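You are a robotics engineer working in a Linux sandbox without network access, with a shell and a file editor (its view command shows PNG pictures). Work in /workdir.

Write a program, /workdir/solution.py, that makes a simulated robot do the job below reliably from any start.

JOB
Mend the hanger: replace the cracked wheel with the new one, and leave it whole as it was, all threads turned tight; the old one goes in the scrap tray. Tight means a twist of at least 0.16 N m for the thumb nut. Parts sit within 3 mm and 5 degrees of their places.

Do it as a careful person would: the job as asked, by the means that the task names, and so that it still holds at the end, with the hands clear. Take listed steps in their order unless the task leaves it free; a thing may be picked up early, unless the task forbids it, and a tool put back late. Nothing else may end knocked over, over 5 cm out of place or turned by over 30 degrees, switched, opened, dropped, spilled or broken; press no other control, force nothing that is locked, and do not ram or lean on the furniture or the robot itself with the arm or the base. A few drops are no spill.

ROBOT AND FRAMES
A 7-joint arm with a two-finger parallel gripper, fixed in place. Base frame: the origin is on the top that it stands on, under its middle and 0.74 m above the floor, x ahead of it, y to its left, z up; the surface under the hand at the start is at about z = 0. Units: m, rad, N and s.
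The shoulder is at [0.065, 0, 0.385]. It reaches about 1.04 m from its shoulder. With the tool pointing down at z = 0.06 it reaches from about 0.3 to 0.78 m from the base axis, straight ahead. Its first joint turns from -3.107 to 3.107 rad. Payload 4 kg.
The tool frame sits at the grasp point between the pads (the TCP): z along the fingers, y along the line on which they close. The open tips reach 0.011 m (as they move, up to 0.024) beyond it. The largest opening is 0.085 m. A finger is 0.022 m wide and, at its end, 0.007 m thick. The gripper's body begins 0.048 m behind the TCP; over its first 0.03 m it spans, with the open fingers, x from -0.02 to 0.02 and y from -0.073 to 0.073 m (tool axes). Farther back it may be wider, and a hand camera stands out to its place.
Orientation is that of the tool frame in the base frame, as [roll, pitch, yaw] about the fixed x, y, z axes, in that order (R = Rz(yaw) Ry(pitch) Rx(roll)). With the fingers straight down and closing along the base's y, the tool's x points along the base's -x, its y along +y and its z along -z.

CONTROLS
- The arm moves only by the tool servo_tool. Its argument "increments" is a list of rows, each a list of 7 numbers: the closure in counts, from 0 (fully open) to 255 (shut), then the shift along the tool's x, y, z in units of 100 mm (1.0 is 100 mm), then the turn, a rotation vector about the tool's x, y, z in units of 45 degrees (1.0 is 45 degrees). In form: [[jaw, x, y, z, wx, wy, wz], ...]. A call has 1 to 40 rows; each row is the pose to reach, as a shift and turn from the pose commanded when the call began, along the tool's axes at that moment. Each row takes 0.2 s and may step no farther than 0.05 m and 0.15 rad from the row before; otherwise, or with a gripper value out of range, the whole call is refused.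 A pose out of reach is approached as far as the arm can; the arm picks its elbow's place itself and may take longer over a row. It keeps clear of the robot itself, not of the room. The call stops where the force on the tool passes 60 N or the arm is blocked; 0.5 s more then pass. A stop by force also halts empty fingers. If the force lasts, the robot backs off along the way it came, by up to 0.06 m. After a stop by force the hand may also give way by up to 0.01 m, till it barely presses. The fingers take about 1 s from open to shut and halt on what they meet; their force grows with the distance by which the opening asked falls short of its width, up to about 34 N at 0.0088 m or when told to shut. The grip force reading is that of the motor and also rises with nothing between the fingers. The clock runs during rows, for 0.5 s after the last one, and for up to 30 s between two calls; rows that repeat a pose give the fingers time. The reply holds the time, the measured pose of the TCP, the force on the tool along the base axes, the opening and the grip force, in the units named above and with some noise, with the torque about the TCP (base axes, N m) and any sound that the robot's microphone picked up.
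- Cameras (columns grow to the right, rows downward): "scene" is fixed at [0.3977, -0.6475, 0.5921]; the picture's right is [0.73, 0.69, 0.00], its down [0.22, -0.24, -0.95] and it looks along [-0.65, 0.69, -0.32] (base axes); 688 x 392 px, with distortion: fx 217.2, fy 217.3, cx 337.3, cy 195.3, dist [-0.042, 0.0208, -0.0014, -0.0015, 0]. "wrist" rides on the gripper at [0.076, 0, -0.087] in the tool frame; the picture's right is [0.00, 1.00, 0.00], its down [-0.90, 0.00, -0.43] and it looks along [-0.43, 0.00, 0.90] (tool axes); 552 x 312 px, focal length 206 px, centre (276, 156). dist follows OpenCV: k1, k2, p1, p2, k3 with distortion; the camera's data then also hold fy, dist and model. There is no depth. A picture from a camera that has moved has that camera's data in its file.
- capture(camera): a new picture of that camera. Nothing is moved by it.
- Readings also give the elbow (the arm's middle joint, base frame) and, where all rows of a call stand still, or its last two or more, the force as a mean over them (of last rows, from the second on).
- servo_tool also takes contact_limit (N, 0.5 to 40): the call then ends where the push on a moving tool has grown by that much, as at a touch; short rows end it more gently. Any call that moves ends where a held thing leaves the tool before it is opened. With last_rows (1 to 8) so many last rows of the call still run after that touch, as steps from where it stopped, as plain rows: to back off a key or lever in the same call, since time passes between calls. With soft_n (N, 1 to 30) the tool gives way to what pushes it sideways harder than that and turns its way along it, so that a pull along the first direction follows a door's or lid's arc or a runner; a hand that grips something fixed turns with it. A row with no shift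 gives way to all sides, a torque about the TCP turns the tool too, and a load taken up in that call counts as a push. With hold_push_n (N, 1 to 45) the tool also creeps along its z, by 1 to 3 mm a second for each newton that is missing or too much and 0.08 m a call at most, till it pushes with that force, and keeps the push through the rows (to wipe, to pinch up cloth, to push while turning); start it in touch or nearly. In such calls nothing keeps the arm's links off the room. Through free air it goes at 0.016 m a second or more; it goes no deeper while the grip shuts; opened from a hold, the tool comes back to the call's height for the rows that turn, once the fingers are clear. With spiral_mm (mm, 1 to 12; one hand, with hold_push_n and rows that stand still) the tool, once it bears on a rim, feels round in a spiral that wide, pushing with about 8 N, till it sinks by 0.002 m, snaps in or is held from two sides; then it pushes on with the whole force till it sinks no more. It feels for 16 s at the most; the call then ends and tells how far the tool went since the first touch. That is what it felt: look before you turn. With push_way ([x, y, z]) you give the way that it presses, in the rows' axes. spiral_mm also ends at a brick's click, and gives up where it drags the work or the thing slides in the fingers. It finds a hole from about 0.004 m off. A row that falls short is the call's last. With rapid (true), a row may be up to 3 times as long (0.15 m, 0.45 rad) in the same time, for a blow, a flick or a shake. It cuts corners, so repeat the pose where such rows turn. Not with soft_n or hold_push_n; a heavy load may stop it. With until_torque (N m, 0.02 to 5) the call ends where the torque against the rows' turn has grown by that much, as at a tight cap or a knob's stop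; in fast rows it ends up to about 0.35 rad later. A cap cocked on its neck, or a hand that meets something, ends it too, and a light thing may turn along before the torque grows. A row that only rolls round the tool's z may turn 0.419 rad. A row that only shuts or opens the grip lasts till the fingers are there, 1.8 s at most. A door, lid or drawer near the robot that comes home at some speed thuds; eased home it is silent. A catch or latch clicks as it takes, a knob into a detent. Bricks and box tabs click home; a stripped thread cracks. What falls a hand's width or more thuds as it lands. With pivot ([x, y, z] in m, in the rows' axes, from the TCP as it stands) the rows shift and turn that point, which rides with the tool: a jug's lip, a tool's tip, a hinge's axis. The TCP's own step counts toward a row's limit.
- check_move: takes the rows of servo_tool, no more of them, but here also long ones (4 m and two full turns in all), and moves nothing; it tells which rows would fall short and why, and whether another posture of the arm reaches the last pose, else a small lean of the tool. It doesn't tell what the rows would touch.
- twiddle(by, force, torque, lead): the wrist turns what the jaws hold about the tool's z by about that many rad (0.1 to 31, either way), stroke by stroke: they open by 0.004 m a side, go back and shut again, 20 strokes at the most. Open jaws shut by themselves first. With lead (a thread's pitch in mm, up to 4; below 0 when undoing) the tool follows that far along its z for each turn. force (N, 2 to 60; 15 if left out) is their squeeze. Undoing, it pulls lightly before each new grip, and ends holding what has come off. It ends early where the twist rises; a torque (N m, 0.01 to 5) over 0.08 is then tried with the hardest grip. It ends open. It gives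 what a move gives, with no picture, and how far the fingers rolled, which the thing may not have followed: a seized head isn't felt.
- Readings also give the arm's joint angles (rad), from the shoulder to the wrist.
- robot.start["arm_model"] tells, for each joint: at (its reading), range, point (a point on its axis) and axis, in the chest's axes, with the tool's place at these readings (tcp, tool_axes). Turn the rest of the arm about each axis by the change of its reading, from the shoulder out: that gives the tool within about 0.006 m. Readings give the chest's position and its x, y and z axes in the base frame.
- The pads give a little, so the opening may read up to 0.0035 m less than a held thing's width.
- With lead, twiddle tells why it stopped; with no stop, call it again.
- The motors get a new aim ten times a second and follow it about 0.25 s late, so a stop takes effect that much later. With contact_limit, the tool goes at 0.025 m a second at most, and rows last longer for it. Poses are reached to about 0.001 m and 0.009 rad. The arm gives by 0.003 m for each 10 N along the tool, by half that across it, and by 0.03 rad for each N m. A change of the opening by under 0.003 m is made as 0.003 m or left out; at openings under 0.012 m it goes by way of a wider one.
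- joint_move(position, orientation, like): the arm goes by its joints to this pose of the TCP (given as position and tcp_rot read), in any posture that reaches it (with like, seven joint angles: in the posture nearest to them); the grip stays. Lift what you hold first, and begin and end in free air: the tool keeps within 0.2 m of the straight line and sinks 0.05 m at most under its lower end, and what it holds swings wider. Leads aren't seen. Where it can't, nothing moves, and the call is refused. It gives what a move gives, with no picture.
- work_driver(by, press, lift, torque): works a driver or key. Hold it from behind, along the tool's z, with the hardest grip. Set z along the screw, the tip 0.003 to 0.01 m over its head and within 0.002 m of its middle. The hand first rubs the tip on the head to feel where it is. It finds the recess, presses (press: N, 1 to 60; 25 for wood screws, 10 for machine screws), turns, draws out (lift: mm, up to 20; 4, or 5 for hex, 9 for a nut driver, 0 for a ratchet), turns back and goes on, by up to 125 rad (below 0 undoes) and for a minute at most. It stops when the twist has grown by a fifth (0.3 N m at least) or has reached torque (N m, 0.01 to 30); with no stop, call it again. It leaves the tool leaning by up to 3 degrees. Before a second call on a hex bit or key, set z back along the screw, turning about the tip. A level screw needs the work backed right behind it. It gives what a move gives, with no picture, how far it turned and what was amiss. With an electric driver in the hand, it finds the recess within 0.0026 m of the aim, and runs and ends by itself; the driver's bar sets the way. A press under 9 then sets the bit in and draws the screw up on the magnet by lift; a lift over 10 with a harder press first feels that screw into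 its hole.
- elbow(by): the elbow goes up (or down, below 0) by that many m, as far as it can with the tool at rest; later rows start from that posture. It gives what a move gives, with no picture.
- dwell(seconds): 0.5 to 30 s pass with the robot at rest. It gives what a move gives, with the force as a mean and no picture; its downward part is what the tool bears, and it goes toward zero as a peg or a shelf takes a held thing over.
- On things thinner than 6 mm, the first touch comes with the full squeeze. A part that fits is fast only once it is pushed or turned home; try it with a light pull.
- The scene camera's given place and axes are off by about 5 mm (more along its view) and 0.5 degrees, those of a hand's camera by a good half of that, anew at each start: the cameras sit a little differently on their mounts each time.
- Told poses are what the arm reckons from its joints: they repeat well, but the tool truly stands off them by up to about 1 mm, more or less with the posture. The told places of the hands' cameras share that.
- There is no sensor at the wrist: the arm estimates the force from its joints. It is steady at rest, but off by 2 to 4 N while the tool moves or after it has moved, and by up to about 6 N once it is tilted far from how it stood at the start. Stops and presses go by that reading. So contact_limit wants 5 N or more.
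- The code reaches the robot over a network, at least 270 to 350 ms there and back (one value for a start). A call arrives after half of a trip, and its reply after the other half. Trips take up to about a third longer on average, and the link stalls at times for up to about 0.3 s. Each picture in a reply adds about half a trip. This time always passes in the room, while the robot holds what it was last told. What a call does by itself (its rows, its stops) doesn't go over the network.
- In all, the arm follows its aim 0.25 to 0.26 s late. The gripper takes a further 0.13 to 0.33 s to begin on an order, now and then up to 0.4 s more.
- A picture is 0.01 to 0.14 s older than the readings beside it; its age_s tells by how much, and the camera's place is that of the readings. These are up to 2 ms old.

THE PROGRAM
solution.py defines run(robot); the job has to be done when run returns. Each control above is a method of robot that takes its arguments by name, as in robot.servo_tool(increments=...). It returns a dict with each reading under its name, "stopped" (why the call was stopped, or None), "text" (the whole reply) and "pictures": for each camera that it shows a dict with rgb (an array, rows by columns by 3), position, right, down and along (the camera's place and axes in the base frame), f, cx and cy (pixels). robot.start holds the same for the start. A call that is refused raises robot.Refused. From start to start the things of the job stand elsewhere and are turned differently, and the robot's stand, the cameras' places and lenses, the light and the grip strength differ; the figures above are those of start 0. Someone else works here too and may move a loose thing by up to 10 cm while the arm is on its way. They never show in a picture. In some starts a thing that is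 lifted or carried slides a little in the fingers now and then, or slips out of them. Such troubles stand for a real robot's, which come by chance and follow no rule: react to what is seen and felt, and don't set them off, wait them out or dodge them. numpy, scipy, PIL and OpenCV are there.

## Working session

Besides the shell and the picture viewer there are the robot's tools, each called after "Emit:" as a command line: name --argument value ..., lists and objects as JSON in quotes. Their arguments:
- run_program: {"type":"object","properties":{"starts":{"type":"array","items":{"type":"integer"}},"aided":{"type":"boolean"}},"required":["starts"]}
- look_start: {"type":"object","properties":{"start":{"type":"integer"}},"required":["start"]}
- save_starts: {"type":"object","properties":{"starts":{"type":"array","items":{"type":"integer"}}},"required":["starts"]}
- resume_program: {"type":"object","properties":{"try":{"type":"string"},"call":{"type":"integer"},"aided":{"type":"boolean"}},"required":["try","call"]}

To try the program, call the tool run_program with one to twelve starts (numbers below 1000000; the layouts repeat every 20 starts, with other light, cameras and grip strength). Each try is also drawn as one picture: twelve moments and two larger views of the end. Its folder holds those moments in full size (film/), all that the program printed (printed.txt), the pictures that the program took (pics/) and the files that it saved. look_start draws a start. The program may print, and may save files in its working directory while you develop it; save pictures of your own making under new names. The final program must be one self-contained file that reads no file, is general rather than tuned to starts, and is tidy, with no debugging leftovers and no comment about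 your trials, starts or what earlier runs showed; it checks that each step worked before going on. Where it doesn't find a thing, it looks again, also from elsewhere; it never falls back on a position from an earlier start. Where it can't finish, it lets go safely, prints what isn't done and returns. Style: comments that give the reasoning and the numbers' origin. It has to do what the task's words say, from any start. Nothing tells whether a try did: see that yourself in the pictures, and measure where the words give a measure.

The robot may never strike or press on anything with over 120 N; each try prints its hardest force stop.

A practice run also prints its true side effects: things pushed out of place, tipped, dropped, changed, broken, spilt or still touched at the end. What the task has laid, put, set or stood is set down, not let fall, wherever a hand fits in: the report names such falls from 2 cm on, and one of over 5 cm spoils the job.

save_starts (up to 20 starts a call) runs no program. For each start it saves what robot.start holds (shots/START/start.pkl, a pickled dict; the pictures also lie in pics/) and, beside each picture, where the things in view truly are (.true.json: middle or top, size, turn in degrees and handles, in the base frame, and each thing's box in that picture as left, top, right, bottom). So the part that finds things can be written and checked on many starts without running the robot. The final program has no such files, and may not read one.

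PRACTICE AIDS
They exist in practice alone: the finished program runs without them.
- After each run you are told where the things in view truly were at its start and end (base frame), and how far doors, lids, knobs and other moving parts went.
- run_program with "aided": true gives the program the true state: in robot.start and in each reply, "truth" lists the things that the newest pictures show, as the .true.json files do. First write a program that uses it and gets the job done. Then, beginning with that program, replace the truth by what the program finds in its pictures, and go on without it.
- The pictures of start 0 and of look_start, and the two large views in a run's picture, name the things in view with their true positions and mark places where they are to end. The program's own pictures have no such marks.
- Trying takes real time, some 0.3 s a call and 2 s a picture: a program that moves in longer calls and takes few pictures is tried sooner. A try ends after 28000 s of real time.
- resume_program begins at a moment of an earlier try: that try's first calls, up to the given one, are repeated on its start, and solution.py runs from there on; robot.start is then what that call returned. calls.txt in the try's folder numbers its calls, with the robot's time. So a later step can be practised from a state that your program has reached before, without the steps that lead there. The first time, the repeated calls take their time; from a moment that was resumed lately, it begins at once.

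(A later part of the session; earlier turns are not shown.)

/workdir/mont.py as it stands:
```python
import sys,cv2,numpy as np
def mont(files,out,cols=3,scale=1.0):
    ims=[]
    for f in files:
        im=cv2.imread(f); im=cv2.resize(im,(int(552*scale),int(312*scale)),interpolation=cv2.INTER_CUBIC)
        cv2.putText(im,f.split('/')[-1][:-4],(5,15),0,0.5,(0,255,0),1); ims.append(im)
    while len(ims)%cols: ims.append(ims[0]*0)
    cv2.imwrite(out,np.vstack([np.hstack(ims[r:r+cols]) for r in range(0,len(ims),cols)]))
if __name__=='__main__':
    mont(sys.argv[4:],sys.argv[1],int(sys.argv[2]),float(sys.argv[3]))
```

View /workdir/view/a.png

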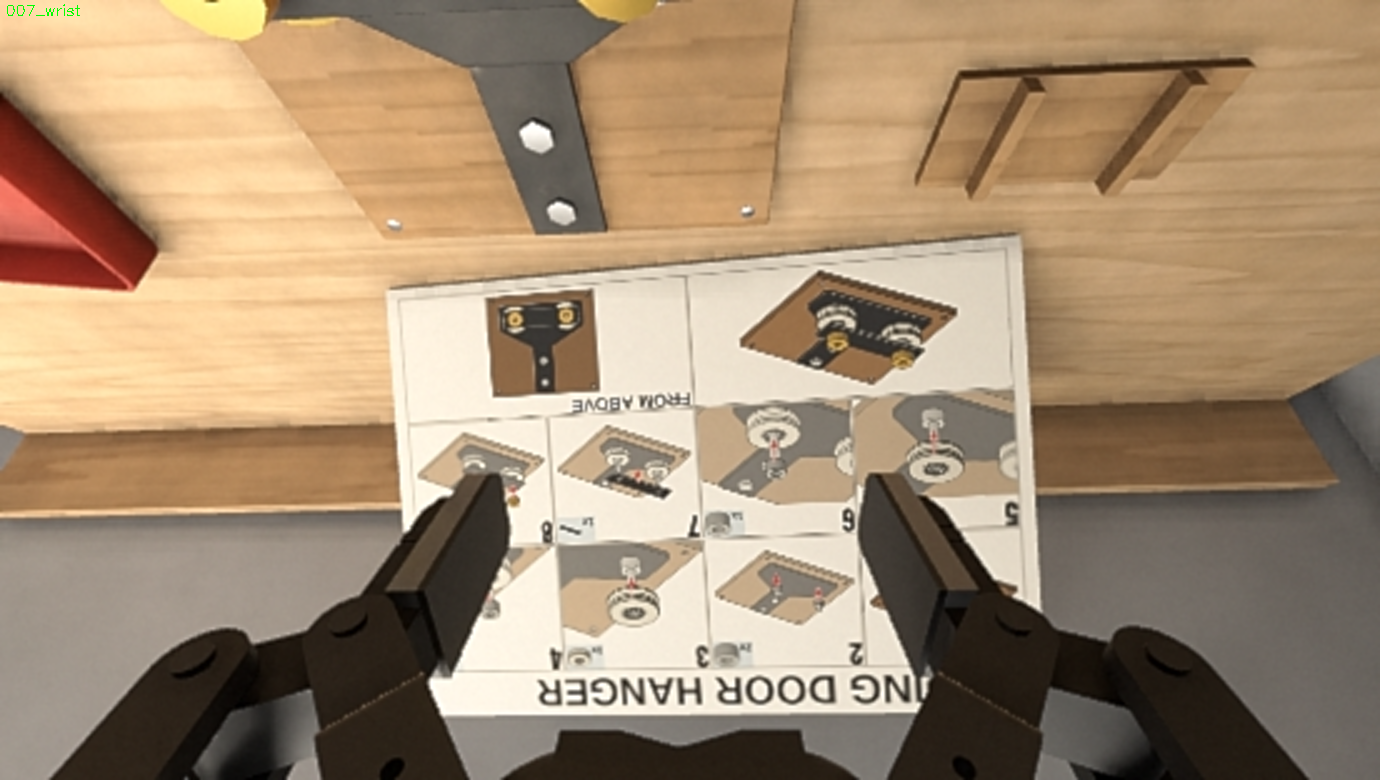

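View /workdir/view/b.png

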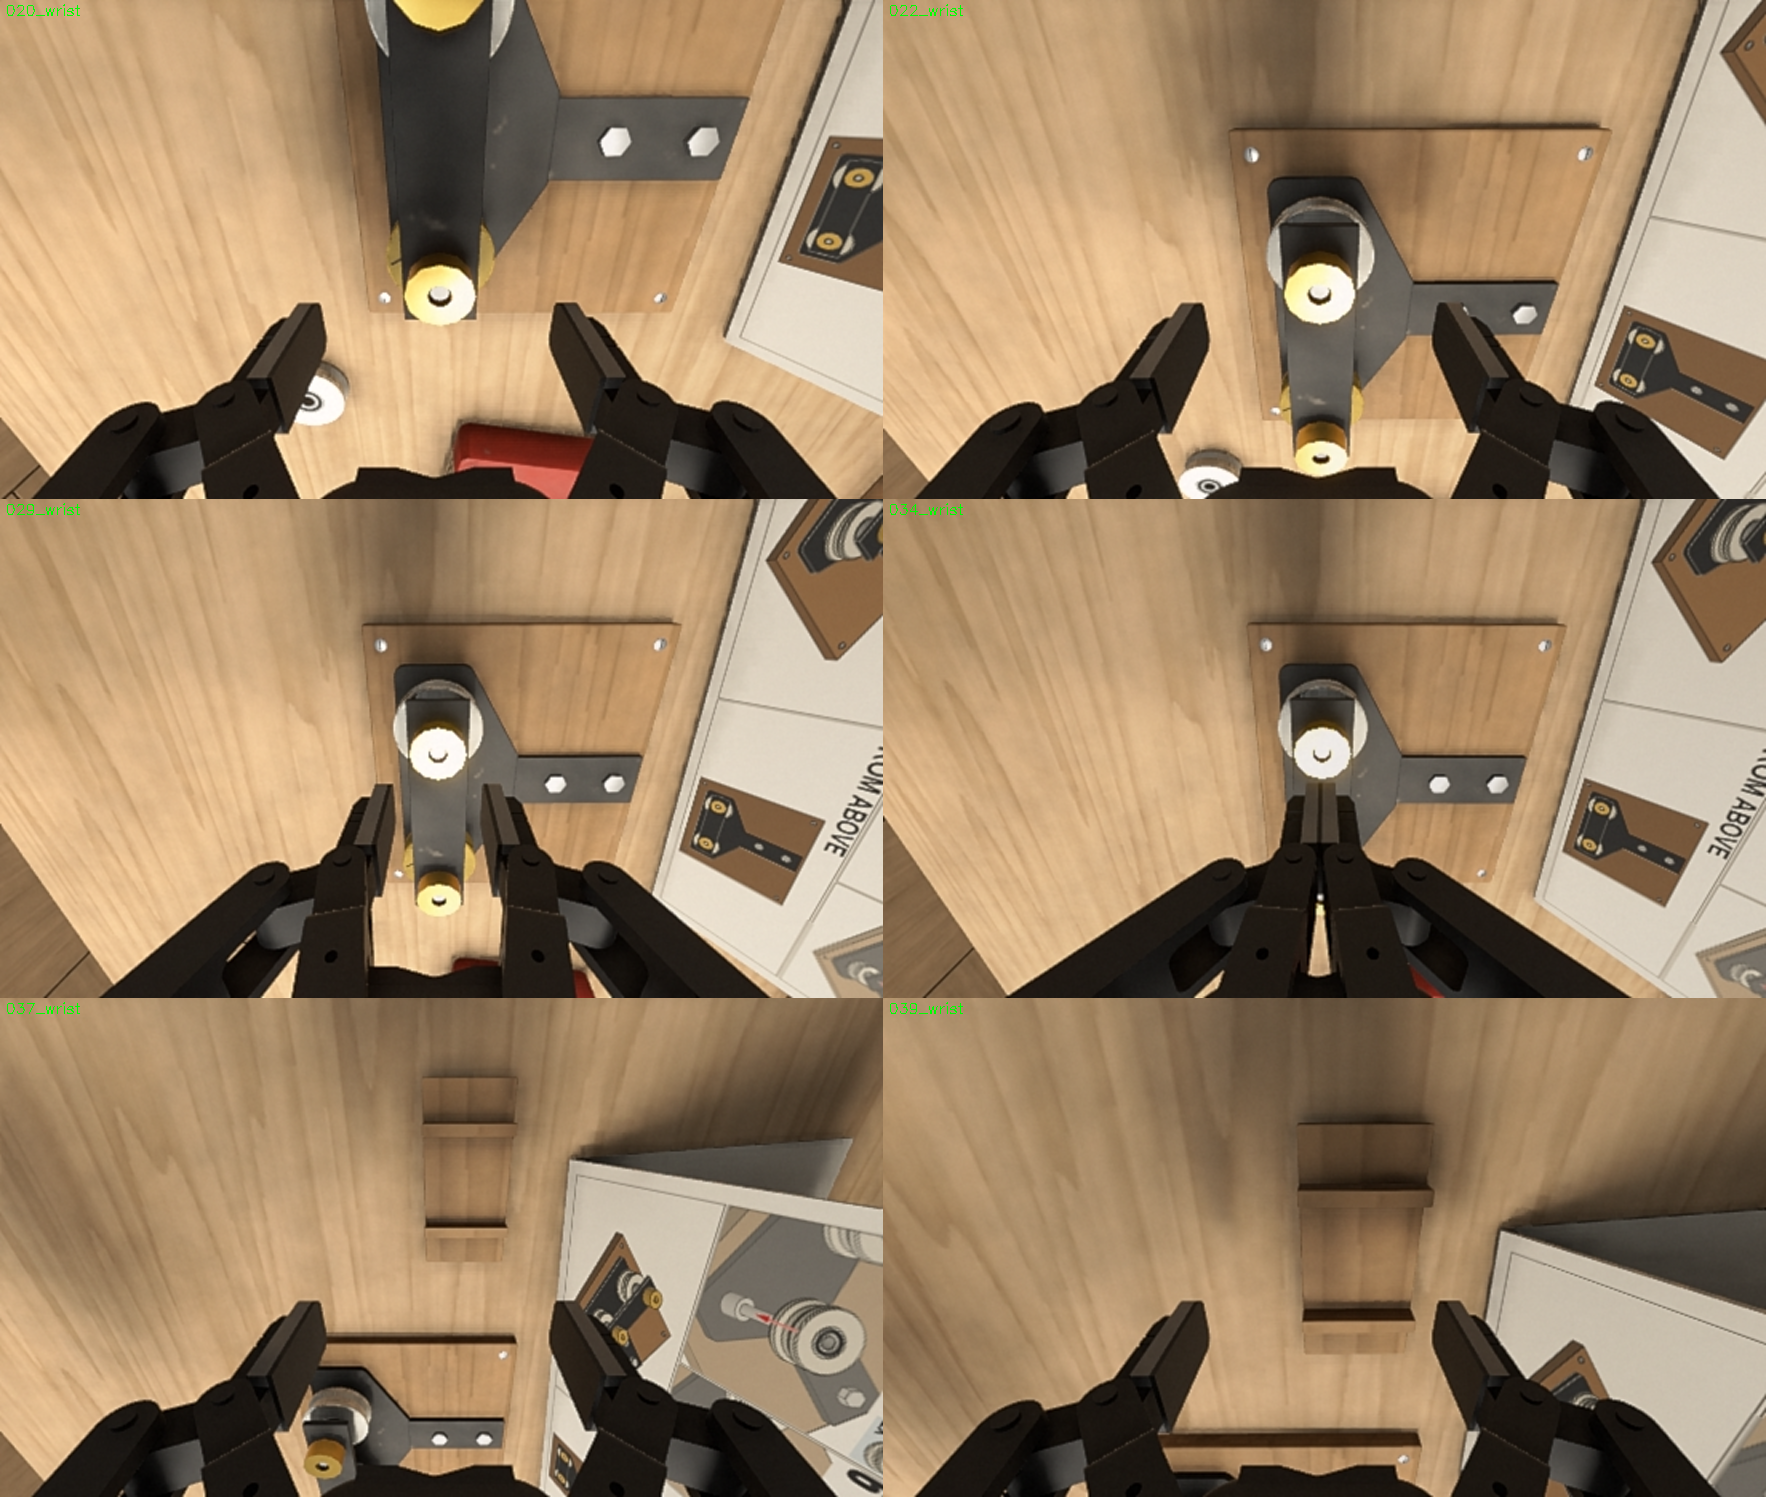

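```bash
cd /workdir; cat > base.py <<'E'
import numpy as np, cv2, pickle
from scipy.spatial.transform import Rotation as Rot
PI=np.pi
def down(yaw=0.0, pitch=0.0):
    # yaw 0: camera on the +x side. pitch>0 swings the fingers toward the camera side
    return (Rot.from_euler('z',yaw)*Rot.from_euler('y',-pitch)).as_matrix()@np.diag([1.,-1,-1])
class Arm:
    def __init__(s,robot):
        s.r=robot; s.last=robot.start; s.jaw=0; s.log=[]; s.sync()
    def sync(s): s.cp=s.p; s.cR=s.R
    @property
    def p(s): return np.array(s.last['position'])
    @property
    def R(s): return Rot.from_euler('xyz',s.last['tcp_rot']).as_matrix()
    def call(s,name,**k):
        s.last=getattr(s.r,name)(**k)
        t=[l for l in s.last['text'].split('\n') if not l.startswith(('chest','elbow','joints allow'))]
        print('>>',name,{a:b for a,b in k.items() if a!='increments'},len(k.get('increments',[])),'stopped',s.last['stopped']);print('   ',' | '.join(t))
        if name!='servo_tool' or s.last['stopped'] or 'hold_push_n' in k or 'soft_n' in k: s.sync()
        return s.last
    def go(s,p,R=None,jaw=None,step=0.04,hold=1,**k):
        if jaw is not None: s.jaw=jaw
        R0=s.cR; R=R0 if R is None else R
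        d=R0.T@(np.array(p)-s.cp); w=Rot.from_matrix(R0.T@R).as_rotvec()
        n=int(max(1,np.ceil(np.linalg.norm(d)/step),np.ceil(np.linalg.norm(w)/0.14)))
        rows=[[s.jaw,*(d*t*10),*(w*t/(np.pi/4))] for t in list(np.arange(1,n+1)/n)+[1]*hold]
        s.cp=np.array(p,float); s.cR=R
        r=s.call('servo_tool',increments=[[float(x) for x in r] for r in rows],**k)
        print('     err mm',np.round((s.p-p)*1000,2),'mrad',np.round(Rot.from_matrix(s.R@R.T).as_rotvec()*1000,1))
        return r
    def shot(s,cam='wrist'):
        r=s.r.capture(camera=cam); r['arm']={k:s.last[k] for k in('position','tcp_rot','grip_width')}; s.log.append(r); return r
    def truth(s,*names):
        for t in s.last.get('truth',[]):
            if t['name'] in names: print('     T',t['name'],t['centre'],t['yaw'],t['tilt'],t['foot_top_z'])
    def home(s,p,R):
        az=np.arctan2(p[1],p[0]-0.06)
        return s.call('joint_move',position=list(map(float,p)),orientation=[float(x) for x in Rot.from_matrix(R).as_euler('xyz')],like=[az,0.5,0,1.4,0,1.0,-az])
E
cat base.py > solution.py; cat >> solution.py <<'E'
def run(robot):
    a=Arm(robot)
    H=np.array([0.5,0.24,0])
    a.go(a.p+[0,0,0.05])
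    a.home([0.58,0.12,0.38],down(0,0.4)); a.shot()
    a.go([0.45,0.2,0.3],down(-PI/2,0))
    a.go([0.43,0.35,0.22],down(-PI/2,-0.45)); a.shot()
    a.go([0.43,0.35,0.14],down(-PI/2,-0.45)); a.shot()
    a.go(H+[0,0,0.15],down(-PI/2)); a.shot()
    a.go(H+[0.055,-0.06,0.07],down(-PI/2,-0.6)); a.shot()
    a.go(H+[0.055,-0.04,0.09],down(-PI/2,-0.8)); a.shot()
    a.go(H+[0.055,0,0.15],down(0)); a.shot()
    for i in range(3): a.go(H+[0.055,0,0.15])
    for i in range(3): a.go(H+[0.055+0.0003*(i+1),0,0.15])
    a.go(H+[0.055,0,0.11],jaw=120); a.shot()
    a.go(H+[0.055,0,0.091]); a.shot()
    for i in range(4):
        a.call('twiddle',by=-12.0,force=30,torque=0.5,lead=-1.25); a.shot(); a.last['truth']=a.log[-1]['truth']; a.truth('thumb nut')
        if a.last['grip_width']<0.031: break
    pickle.dump(a.log,open('log.pkl','wb'))
E
```

```text
(no output)
```

Emit:
run_program --starts '[1]' --aided true

```text
start 1: the program ran to its end; ended at 311 s after 34 calls; force stops 0; side effects: none; picture: runs/004_start1/film.png
truly, at the start (base frame, m): wheel middle [0.445, 0.24, 0.039], turned 0.0 degrees; wheel middle [0.694, 0.136, 0.009], turned -18.0 degrees; hanger cover plate middle [0.5, 0.24, 0.063], turned 0.0 degrees; thumb nut middle [0.445, 0.24, 0.074], turned 0.0 degrees; thumb nut middle [0.555, 0.24, 0.074], turned 0.0 degrees; cracked wheel middle [0.555, 0.24, 0.039], turned 0.0 degrees; scrap top [0.815, 0.323, 0.004], turned -11.0 degrees; leaflet middle [0.429, 0.532, 0.133], turned 4.0 degrees; plate rest middle [0.24, 0.35, 0.01], turned 0.0 degrees
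truly, at the end (base frame, m): wheel middle [0.445, 0.24, 0.039], turned 0.0 degrees; wheel middle [0.694, 0.136, 0.009], turned -18.0 degrees; hanger cover plate middle [0.5, 0.24, 0.063], turned 0.0 degrees; thumb nut middle [0.445, 0.24, 0.074], turned 0.0 degrees; thumb nut middle [0.555, 0.24, 0.083], turned -134.0 degrees; cracked wheel middle [0.555, 0.24, 0.039], turned 0.0 degrees; scrap top [0.815, 0.323, 0.004], turned -11.0 degrees; scrap tray middle [0.815, 0.323, 0.018], turned -11.0 degrees; leaflet middle [0.429, 0.532, 0.133], turned 4.0 degrees; plate rest middle [0.24, 0.35, 0.01], turned 0.0 degrees
] | wrist_force: [-1.5, 0.3, 0.3] | wrist_torque: [-0.03, -0.2, 0.19] | grip_width: 0.0451 | gripper_force: 0.0 | joint angles: [0.312, 0.958, -0.246, 1.464, 0.302, 0.749, -0.684]
     err mm [ 1.7  0.5 -0.5] mrad [-0.6 -9.  -5. ]
>> twiddle {'by': -12.0, 'force': 30, 'torque': 0.5, 'lead': -1.25} 0 stopped None
    time_s: 102.5 | position: [0.5544, 0.2397, 0.0943] | tcp_rot: [3.129, 0.007, 2.567] | wrist_force: [0.0, 0.7, 0.5] | mean force: [0.08, 0.7, 0.44] | wrist_torque: [0.0, 0.03, 0.21] | grip_width: 0.0445 | gripper_force: 0.1 | joint angles: [0.11, 1.037, -0.628, 1.471, 0.73, 0.86, 1.585] | fingers rolled: -12.008 | strokes: 5
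     T thumb nut [0.445, 0.24, 0.074] 0.0 0 [0.066, 0.082]
     T thumb nut [0.555, 0.24, 0.076] -33.0 0 [0.068, 0.084]
>> twiddle {'by': -12.0, 'force': 30, 'torque': 0.5, 'lead': -1.25} 0 stopped None
    time_s: 175.2 | position: [0.5544, 0.2394, 0.0983] | tcp_rot: [3.124, -0.003, 1.995] | wrist_force: [-0.7, 1.5, -0.5] | mean force: [-0.64, 1.52, -0.52] | wrist_torque: [-0.35, -0.16, 0.02] | grip_width: 0.0445 | gripper_force: 0.1 | joint angles: [0.202, 0.974, -0.44, 1.48, 0.515, 0.785, 1.161] | fingers rolled: -12.008 | strokes: 5
     T thumb nut [0.445, 0.24, 0.074] 0.0 0 [0.066, 0.082]
     T thumb nut [0.555, 0.24, 0.079] -66.0 0 [0.071, 0.087]
>> twiddle {'by': -12.0, 'force': 30, 'torque': 0.5, 'lead': -1.25} 0 stopped None
    time_s: 252.1 | position: [0.5547, 0.2397, 0.1017] | tcp_rot: [3.135, -0.016, 1.423] | wrist_force: [-0.2, 0.7, -0.4] | mean force: [-0.18, 0.68, -0.42] | wrist_torque: [-0.1, 0.01, 0.07] | grip_width: 0.0445 | gripper_force: 0.2 | joint angles: [0.279, 0.939, -0.293, 1.48, 0.333, 0.756, 0.724] | fingers rolled: -12.008 | strokes: 6
     T thumb nut [0.445, 0.24, 0.074] 0.0 0 [0.066, 0.082]
     T thumb nut [0.555, 0.24, 0.082] -98.0 0 [0.074, 0.09]
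>> twiddle {'by': -12.0, 'force': 30, 'torque': 0.5, 'lead': -1.25} 0 stopped the twist at the wrist rose to the torque asked for
    time_s: 310.0 | position: [0.5545, 0.2391, 0.1035] | tcp_rot: [3.138, -0.019, 1.265] | wrist_force: [-0.3, 0.8, 0.4] | mean force: [-0.28, 0.77, 0.33] | wrist_torque: [0.02, -0.18, 0.09] | grip_width: 0.0442 | gripper_force: 0.2 | joint angles: [0.297, 0.929, -0.255, 1.484, 0.283, 0.749, 0.609] | fingers rolled: -5.812 | strokes: 6 | stopped: the twist at the wrist rose to the torque asked for
     T thumb nut [0.445, 0.24, 0.074] 0.0 0 [0.066, 0.082]
     T thumb nut [0.555, 0.24, 0.083] -134.0 0 [0.075, 0.091]
```

```bash
cd /workdir; head -c 6500 runs/004_start1/printed.txt | cut -c1-330; P=runs/004_start1/pics; ls $P/*.png; python3 mont.py view/b.png 2 1.6 $(ls $P/*wrist.png | sed -n '2,9p')
```

```text
>> servo_tool {} 3 stopped None
    time_s: 1.3 | position: [0.4352, 0.3252, 0.3649] | tcp_rot: [-3.141, 0.0, -3.141] | wrist_force: [-0.3, 0.8, 0.2] | wrist_torque: [-0.14, -0.09, 0.02] | grip_width: 0.0851 | gripper_force: 0.0 | joint angles: [0.59, 0.489, -0.197, 1.358, 0.096, 1.304, 2.351]
     err mm [-0.4  0.5  0.4] mrad [0. 0. 0.]
>> joint_move {'position': [0.58, 0.12, 0.38], 'orientation': [3.141592653589793, -0.3999999999999999, 0.0], 'like': [np.float64(0.22679884805388587), 0.5, 0, 1.4, 0, 1.0, np.float64(-0.22679884805388587)]} 0 stopped None
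    time_s: 10.4 | position: [0.5796, 0.1198, 0.3802] | tcp_rot: [-3.141, -0.395, 0.003] | wrist_force: [-1.9, -0.4, -0.2] | wrist_torque: [0.09, -0.28, 0.12] | grip_width: 0.0851 | gripper_force: 0.2 | joint angles: [0.168, 0.316, -0.157, 1.649, 0.227, 0.813, -0.431]
>> servo_tool {} 13 stopped None
    time_s: 14.4 | position: [0.4507, 0.2008, 0.2988] | tcp_rot: [-3.137, -0.003, -1.571] | wrist_force: [-1.1, -0.7, -0.3] | wrist_torque: [0.14, -0.34, 0.14] | grip_width: 0.0851 | gripper_force: 0.1 | joint angles: [0.56, 0.412, 0.119, 1.702, -0.049, 1.028, -1.998]
     err mm [ 0.7  0.8 -1.2] mrad [-3.  -4.6 -0.2]
>> servo_tool {} 6 stopped None
    time_s: 16.4 | position: [0.4317, 0.3501, 0.2194] | tcp_rot: [-3.135, 0.445, -1.569] | wrist_force: [-1.1, 2.0, 0.2] | wrist_torque: [-0.38, -0.32, 0.18] | grip_width: 0.0851 | gripper_force: 0.1 | joint angles: [0.363, 0.586, -0.237, 1.869, -0.513, 0.513, -1.689]
     err mm [ 1.7  0.1 -0.6] mrad [-5.  -5.9 -1.1]
>> servo_tool {} 3 stopped None
    time_s: 18.4 | position: [0.432, 0.3506, 0.1386] | tcp_rot: [-3.136, 0.447, -1.569] | wrist_force: [-1.3, 1.0, 1.2] | wrist_torque: [-0.14, -0.17, 0.31] | grip_width: 0.0851 | gripper_force: 0.1 | joint angles: [0.309, 0.773, -0.321, 1.911, -0.572, 0.297, -1.553]
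     err mm [ 2.   0.6 -1.4] mrad [-3.  -5.  -0.6]
>> servo_tool {} 5 stopped None
    time_s: 20.8 | position: [0.5023, 0.2399, 0.1493] | tcp_rot: [-3.138, 0.002, -1.573] | wrist_force: [0.2, 1.0, 0.2] | wrist_torque: [-0.14, 0.06, 0.17] | grip_width: 0.0851 | gripper_force: 0.2 | joint angles: [0.639, 0.763, 0.232, 1.648, -0.236, 0.756, -1.871]
     err mm [ 2.3 -0.1 -0.7] mrad [ 2.  -3.6 -2.2]
>> servo_tool {} 6 stopped None
    time_s: 23.3 | position: [0.5577, 0.1798, 0.0693] | tcp_rot: [-3.136, 0.599, -1.569] | wrist_force: [-2.6, -0.4, 0.8] | wrist_torque: [0.11, -0.48, -0.04] | grip_width: 0.0851 | gripper_force: 0.1 | joint angles: [-0.237, 1.07, -0.401, 1.658, -0.513, 0.524, -1.08]
     err mm [ 2.7 -0.2 -0.7] mrad [-1.  -4.6 -1.4]
>> servo_tool {} 3 stopped None
    time_s: 25.3 | position: [0.557, 0.2003, 0.0896] | tcp_rot: [-3.137, 0.799, -1.567] | wrist_force: [-1.9, 2.8, 0.4] | wrist_torque: [-0.28, -0.46, -0.07] | grip_width: 0.0851 | gripper_force: 0.0 | joint angles: [-0.379, 1.159, -0.55, 1.644, -0.564, 0.576, -0.955]
     err mm [ 2.   0.3 -0.4] mrad [-1.  -3.2  0.5]
>> servo_tool {} 14 stopped None
    time_s: 29.6 | position: [0.5571, 0.24, 0.1497] | tcp_rot: [3.141, -0.009, -0.005] | wrist_force: [-1.5, 1.0, -0.3] | wrist_torque: [-0.08, -0.22, -0.04] | grip_width: 0.0851 | gripper_force: 0.1 | joint angles: [0.293, 0.864, -0.279, 1.442, 0.284, 0.867, -0.667]
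     err mm [ 2.1  0.  -0.3] mrad [-0.6 -9.  -5. ]
>> servo_tool {} 2 stopped None
    time_s: 31.2 | position: [0.5572, 0.24, 0.1497] | tcp_rot: [3.141, -0.009, -0.005] | wrist_force: [-1.5, 0.9, -0.2] | mean force: [-1.53, 0.93, -0.29] | wrist_torque: [-0.07, -0.23, -0.04] | grip_width: 0.0851 | gripper_force: 0.0 | joint angles: [0.293, 0.864, -0.279, 1.442, 0.283, 0.867, -0.668]
     err mm [ 2.2  0.  -0.3] mrad [-0.6 -9.  -5. ]
>> servo_tool {} 2 stopped None
    time_s: 32.5 | position: [0.5572, 0.24, 0.1497] | tcp_rot: [3.141, -0.009, -0.005] | wrist_force: [-1.6, 1.0, -0.3] | mean force: [-1.53, 0.92, -0.31] | wrist_torque: [-0.08, -0.21, -0.02] | grip_width: 0.0851 | gripper_force: 0.1 | joint angles: [0.293, 0.864, -0.279, 1.442, 0.283, 0.867, -0.668]
     err mm [ 2.2  0.  -0.3] mrad [-0.6 -9.  -5. ]
>> servo_tool {} 2 stopped None
    time_s: 33.8 | position: [0.5572, 0.24, 0.1497] | tcp_rot: [3.141, -0.009, -0.005] | wrist_force: [-1.6, 0.9, -0.3] | mean force: [-1.54, 0.93, -0.32] | wrist_torque: [-0.05, -0.22, -0.02] | grip_width: 0.0851 | gripper_force: 0.0 | joint angles: [0.293, 0.864, -0.279, 1.442, 0.283, 0.867, -0.668]
     err mm [ 2.2  0.  -0.3] mrad [-0.6 -9.  -5. ]
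>> servo_tool {} 2 stopped None
    time_s: 35.1 | position: [0.5572, 0.24, 0.1497] | tcp_rot: [3.141, -0.009, -0.005] | wrist_force: [-1.5, 0.8, -0.3] | wrist_torque: [-0.05, -0.21, -0.03] | grip_width: 0.0851 | gripper_force: 0.1 | joint angles: [0.293, 0.864, -0.279, 1.442, 0.283, 0.867, -0.668]
     err mm [ 1.9  0.  -0.3] mrad [-0.6 -9.  -5. ]
>> servo_tool {} 2 stopped None
    time_s: 36.3 | position: [0.5572, 0.24, 0.1497] | tcp_rot: [3.141, -0.009, -0.005] | wrist_force: [-1.5, 0.9, -0.3] | wrist_torque: [-0.07, -0.21, -0.02] | grip_width: 0.0851 | gripper_force: 0.1 | joint angles: [0.293, 0.864, -0.279, 1.442, 0.283, 0.867, -0.668]
     err mm [ 1.6  0.  -0.3] mrad [-0.6 -9.  -5. ]
>> servo_tool {} 2 stopped None
    time_s: 37.5 | position: [0.5581, 0.2403, 0.1497] | tcp_rot: [3.141, -0.009, -0.005] | wrist_force: [-1.8, 0.7, -0.5] | wrist_torque: [-0.09, -0.3, 0.05] | grip_width: 0.0851 | gripper_force: 0.1 | joint angles: [0.293, 0.866, -0.279, 1.438, 0.283, 0.871, -0.667]
     err mm [ 2.2  0.3 -0.3] mrad [-0.6 -9.  -5. ]
>> servo_tool {} 3 stopped None
    time_s: 39.0 | position: [0.5571, 0.2404, 0.1092] | tcp_rot: [3.141, -0.009, -0.005] | wrist_force: [0.0, 0.3, -0.2] | wrist_torque: [-0.01, -0.09, 0.08] | grip_width: 0.0451 | gripper_force: 0.0 | joint angles: [0.307, 0.929, -0.257, 1.459, 0.297, 0.785, -0.679]
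     err mm [ 2.1  0.4 -0.8] mrad [-0.6 -9.  -5. ]
>> servo_tool {} 2 stopped None
    time_s: 40.8 | position: [0.5567, 0.2405, 0.0905] | tcp_rot: [3.141, -0.009, -0.005] | wrist_force: [-1.5, 0.3, 0.3] | wrist_torque: [-0.03, -0.2, 0.19] | grip_width: 0.0451 | gripper_force: 0.0 | joint angles: [0.312, 0.958, -0.246, 1.464, 0.302, 0.749, -0.684]
     err mm [ 1.7  0.5 -0.5] mrad [-0.6 -9.  -5. ]
>> twiddle {'by': -12.0, 'force': 30, 'torque': 0.5, 'lead': -1.25} 0 stopped None
    time_s: 102.5 | position: [0.5544, 0.2397, 0.0943] | tcp_rot: [3.129, 0.007, 2.567] | wrist_force: [0.0, 0.7, 0.5] | mean force: [0.08, 0.7, 0.44] | wrist_torque: [0.0, 0.03, 0.21] | grip_width: 0.0445 | gripp
runs/004_start1/pics/000_scene.png
runs/004_start1/pics/000_wrist.png
runs/004_start1/pics/004_wrist.png
runs/004_start1/pics/008_wrist.png
runs/004_start1/pics/010_wrist.png
runs/004_start1/pics/012_wrist.png
runs/004_start1/pics/015_wrist.png
runs/004_start1/pics/017_wrist.png
runs/004_start1/pics/020_wrist.png
runs/004_start1/pics/029_wrist.png
runs/004_start1/pics/032_wrist.png
runs/004_start1/pics/035_wrist.png
runs/004_start1/pics/038_wrist.png
runs/004_start1/pics/041_wrist.png
runs/004_start1/pics/044_wrist.png
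```

View /workdir/view/b.png

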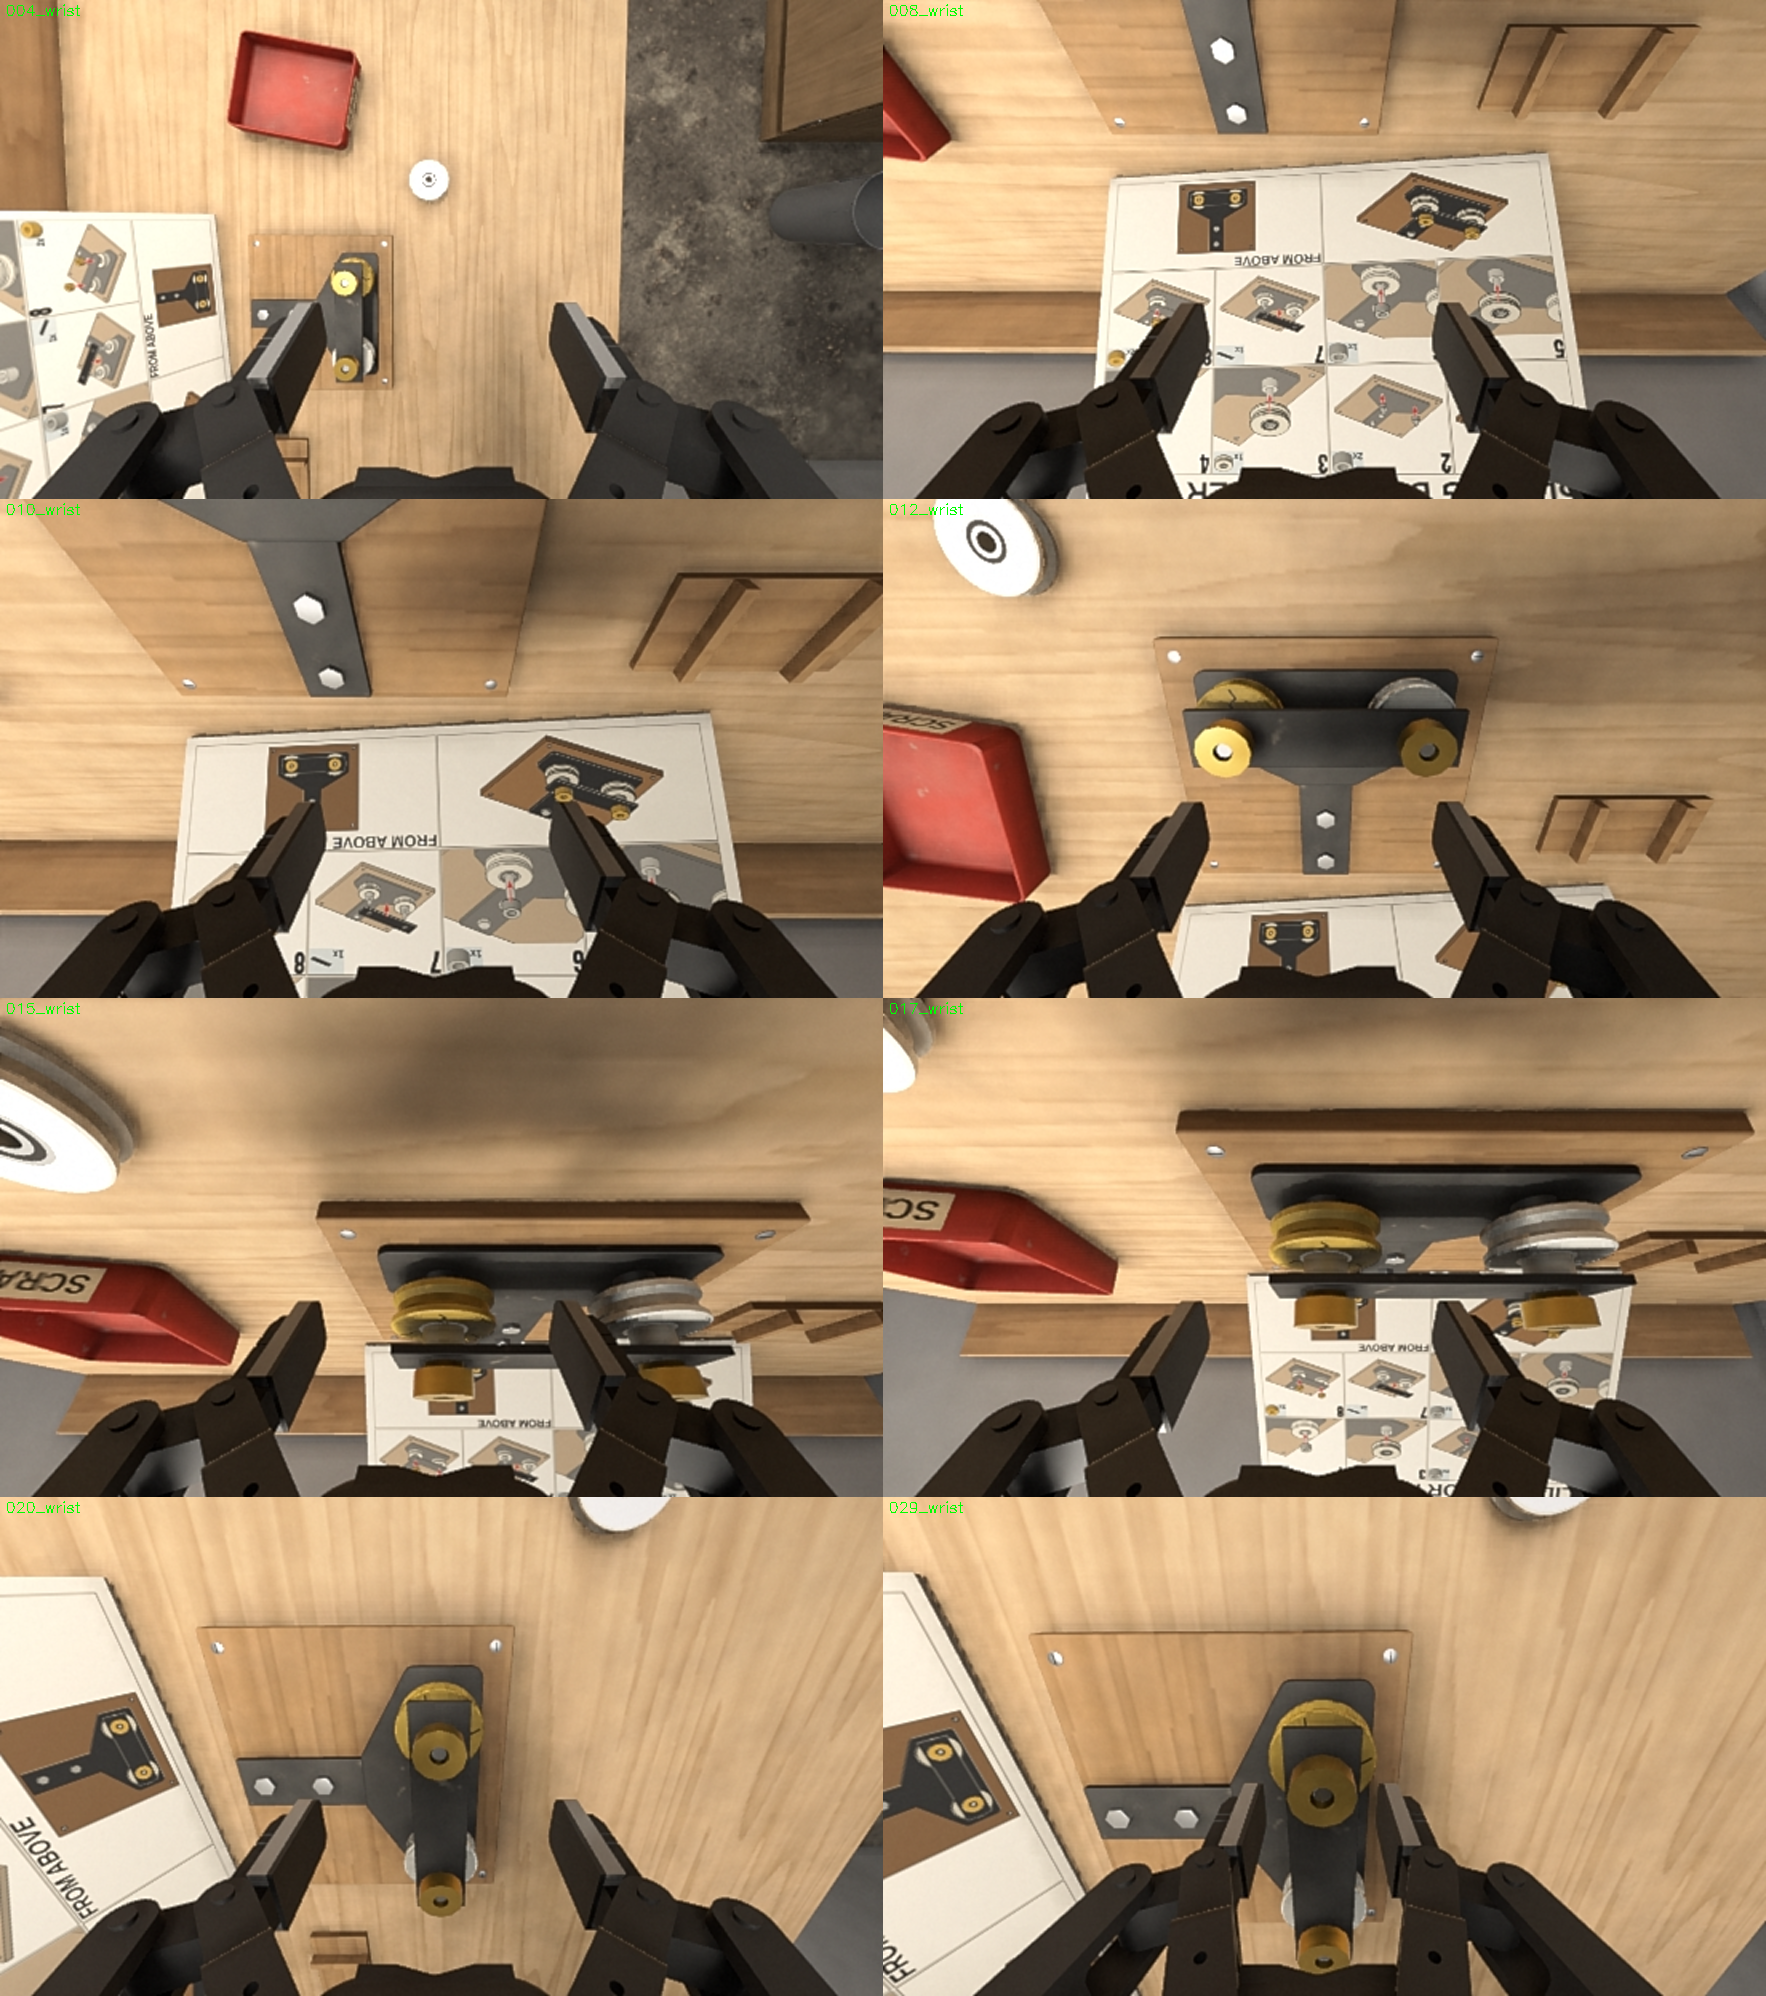

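```bash
cd /workdir; P=runs/004_start1/pics; python3 - <<'E'
import cv2,numpy as np
P='runs/004_start1/pics/'
ims=[cv2.resize(cv2.imread(P+f'{n}_wrist.png')[140:290,201:351],None,fx=3.5,fy=3.5,interpolation=cv2.INTER_CUBIC) for n in('029','032','035','038','041','044')]
cv2.imwrite('view/a.png',np.vstack([np.hstack(ims[:3]),np.hstack(ims[3:])]))
E
ls -l --time-style=full-iso runs/004_start1 runs/003_start1 solution.py; tail -12 runs/004_start1/calls.txt
```

```text
-rw-r--r-- 1 agent agent 3161 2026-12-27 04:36:49.254245214 +0000 solution.py

runs/003_start1:
total 9196
-rw-r--r-- 1 agent agent     628 1970-01-01 00:00:00.000000000 +0000 calls.txt
drwxr-xr-x 2 agent agent    4096 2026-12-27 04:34:42.046239849 +0000 film
-rw-r--r-- 1 agent agent 1088021 1970-01-01 00:00:00.000000000 +0000 film.png
-rw-r--r-- 1 agent agent 8295326 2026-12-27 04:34:35.250239562 +0000 log.pkl
drwxr-xr-x 2 agent agent    4096 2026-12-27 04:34:35.237715536 +0000 pics
-rw-r--r-- 1 agent agent   10714 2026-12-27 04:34:34.182716421 +0000 printed.txt
-rw-r--r-- 1 agent agent    2202 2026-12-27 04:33:51.408498417 +0000 solution.py

runs/004_start1:
total 7892
-rw-r--r-- 1 agent agent     661 1970-01-01 00:00:00.000000000 +0000 calls.txt
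drwxr-xr-x 2 agent agent    4096 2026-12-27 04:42:57.550260748 +0000 film
-rw-r--r-- 1 agent agent 1306361 1970-01-01 00:00:00.000000000 +0000 film.png
-rw-r--r-- 1 agent agent 6742022 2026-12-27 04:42:45.302260232 +0000 log.pkl
drwxr-xr-x 2 agent agent    4096 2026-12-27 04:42:45.290441548 +0000 pics
-rw-r--r-- 1 agent agent    8473 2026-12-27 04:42:45.298260232 +0000 printed.txt
-rw-r--r-- 1 agent agent    3161 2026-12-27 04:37:07.356850930 +0000 solution.py
23 39.0 s servo_tool
24 39.4 s capture
25 40.8 s servo_tool
26 41.1 s capture
27 102.5 s twiddle
28 102.9 s capture
29 175.2 s twiddle
30 175.6 s capture
31 252.1 s twiddle
32 252.4 s capture
33 310.0 s twiddle
34 310.4 s capture
```

View /workdir/view/a.png

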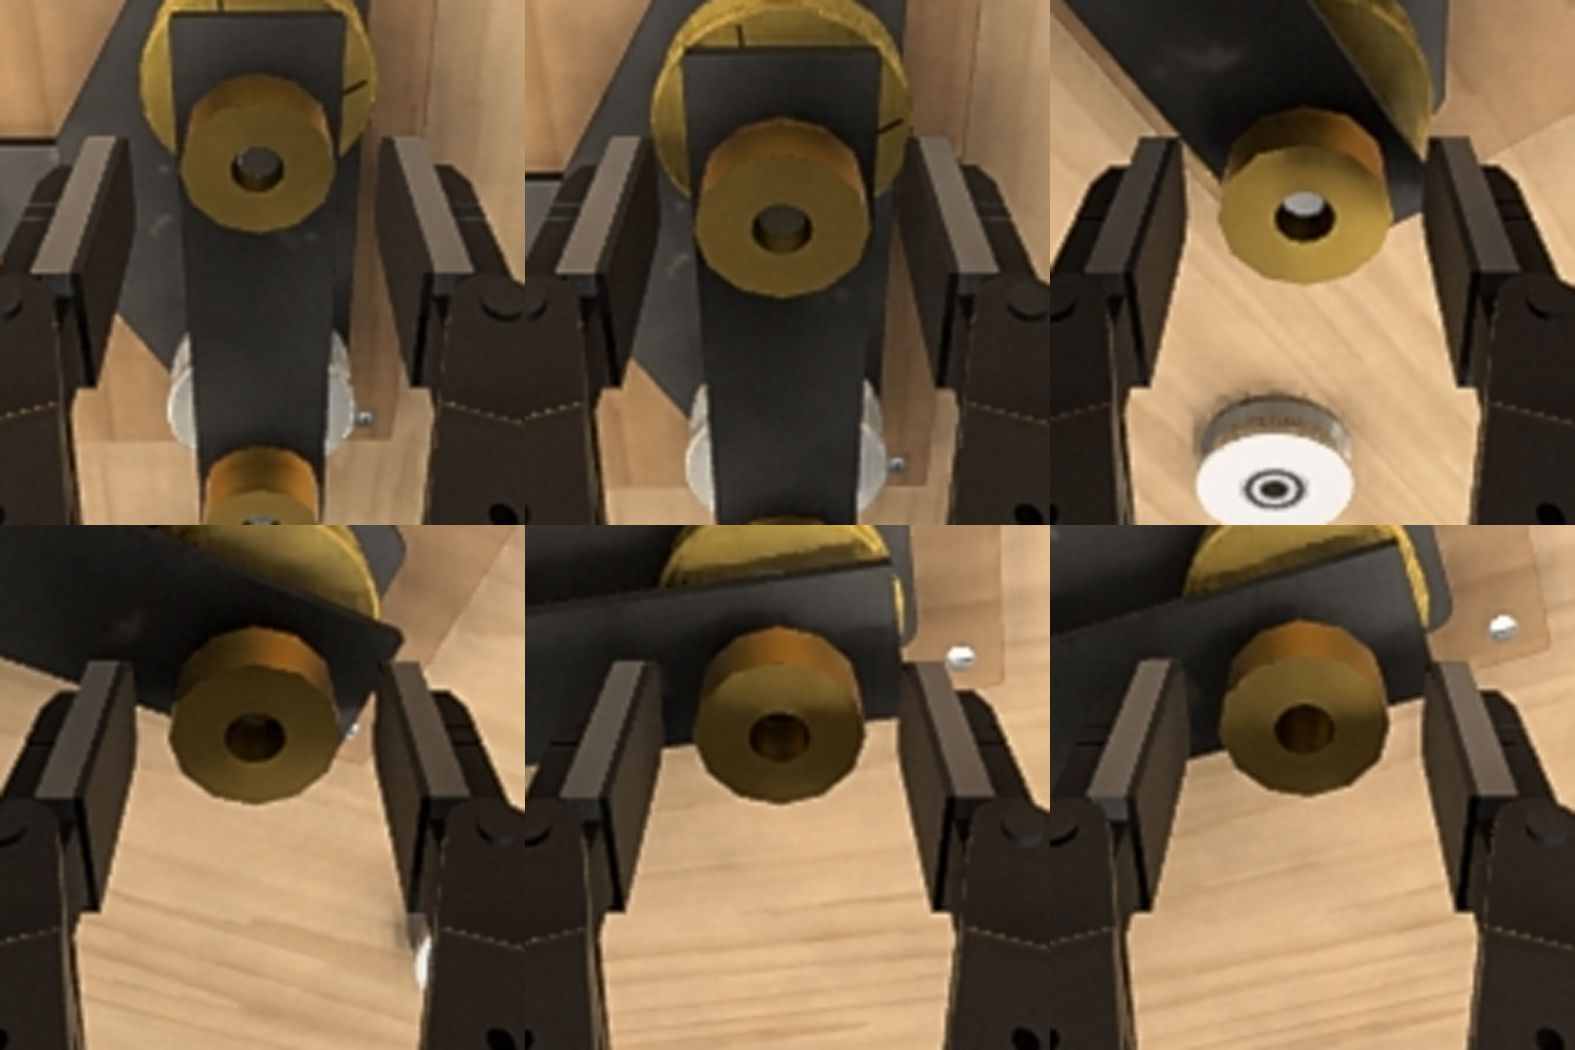

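```bash
cd /workdir; cat >> base.py <<'E'
    def rows(s,poses,**k):
        R0=s.cR; p0=s.cp; rows=[]
        for j,p,R in poses: rows.append([float(x) for x in [j,*(R0.T@(p-p0)*10),*(R/(PI/4))]])
        s.jaw=poses[-1][0]; s.cp=np.array(poses[-1][1]); s.cR=R0@Rot.from_rotvec(poses[-1][2]).as_matrix()
        return s.call('servo_tool',increments=rows,**k)
    def roll(s,by,dz=0,jaw=None,pre=0,post=2,rate=0.41,**k):
        j=s.jaw if jaw is None else jaw
        n=int(np.ceil(abs(by)/rate)); ts=[0]*pre+list(np.arange(1,n+1)/n)+[1]*post
        return s.rows([(j,s.cp+[0,0,dz*t],np.array([0,0,by*t])) for t in ts],**k)
E
cat base.py > solution.py; cat >> solution.py <<'E'
def run(robot):
    a=Arm(robot)
    H=np.array([0.5,0.24,0])
    a.go(H+[0.055,0,0.11],down(0),jaw=120)
    a.roll(1.7)
    a.sync()
    R=down(-1.7)
    a.go(H+[0.055,0,0.0905],R)
    for i in range(16):
        a.go(a.cp,jaw=255,hold=0)
        a.roll(-4.6,4.6/2/PI*0.00125); a.truth('thumb nut')
        p=a.cp.copy()
        a.go(p+[0,0,0.003],hold=2); a.truth('thumb nut')
        if a.p[2]-p[2]>0.002 and a.last['wrist_force'][2]>-3: break
        a.go(p,hold=0)
        a.go(p,jaw=135,hold=0)
        a.roll(4.6)
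    a.shot()
    a.go(a.cp+[0,0,0.03]); a.shot(); a.truth('thumb nut')
    pickle.dump(a.log,open('log.pkl','wb'))
E
```

```text
(no output)
```

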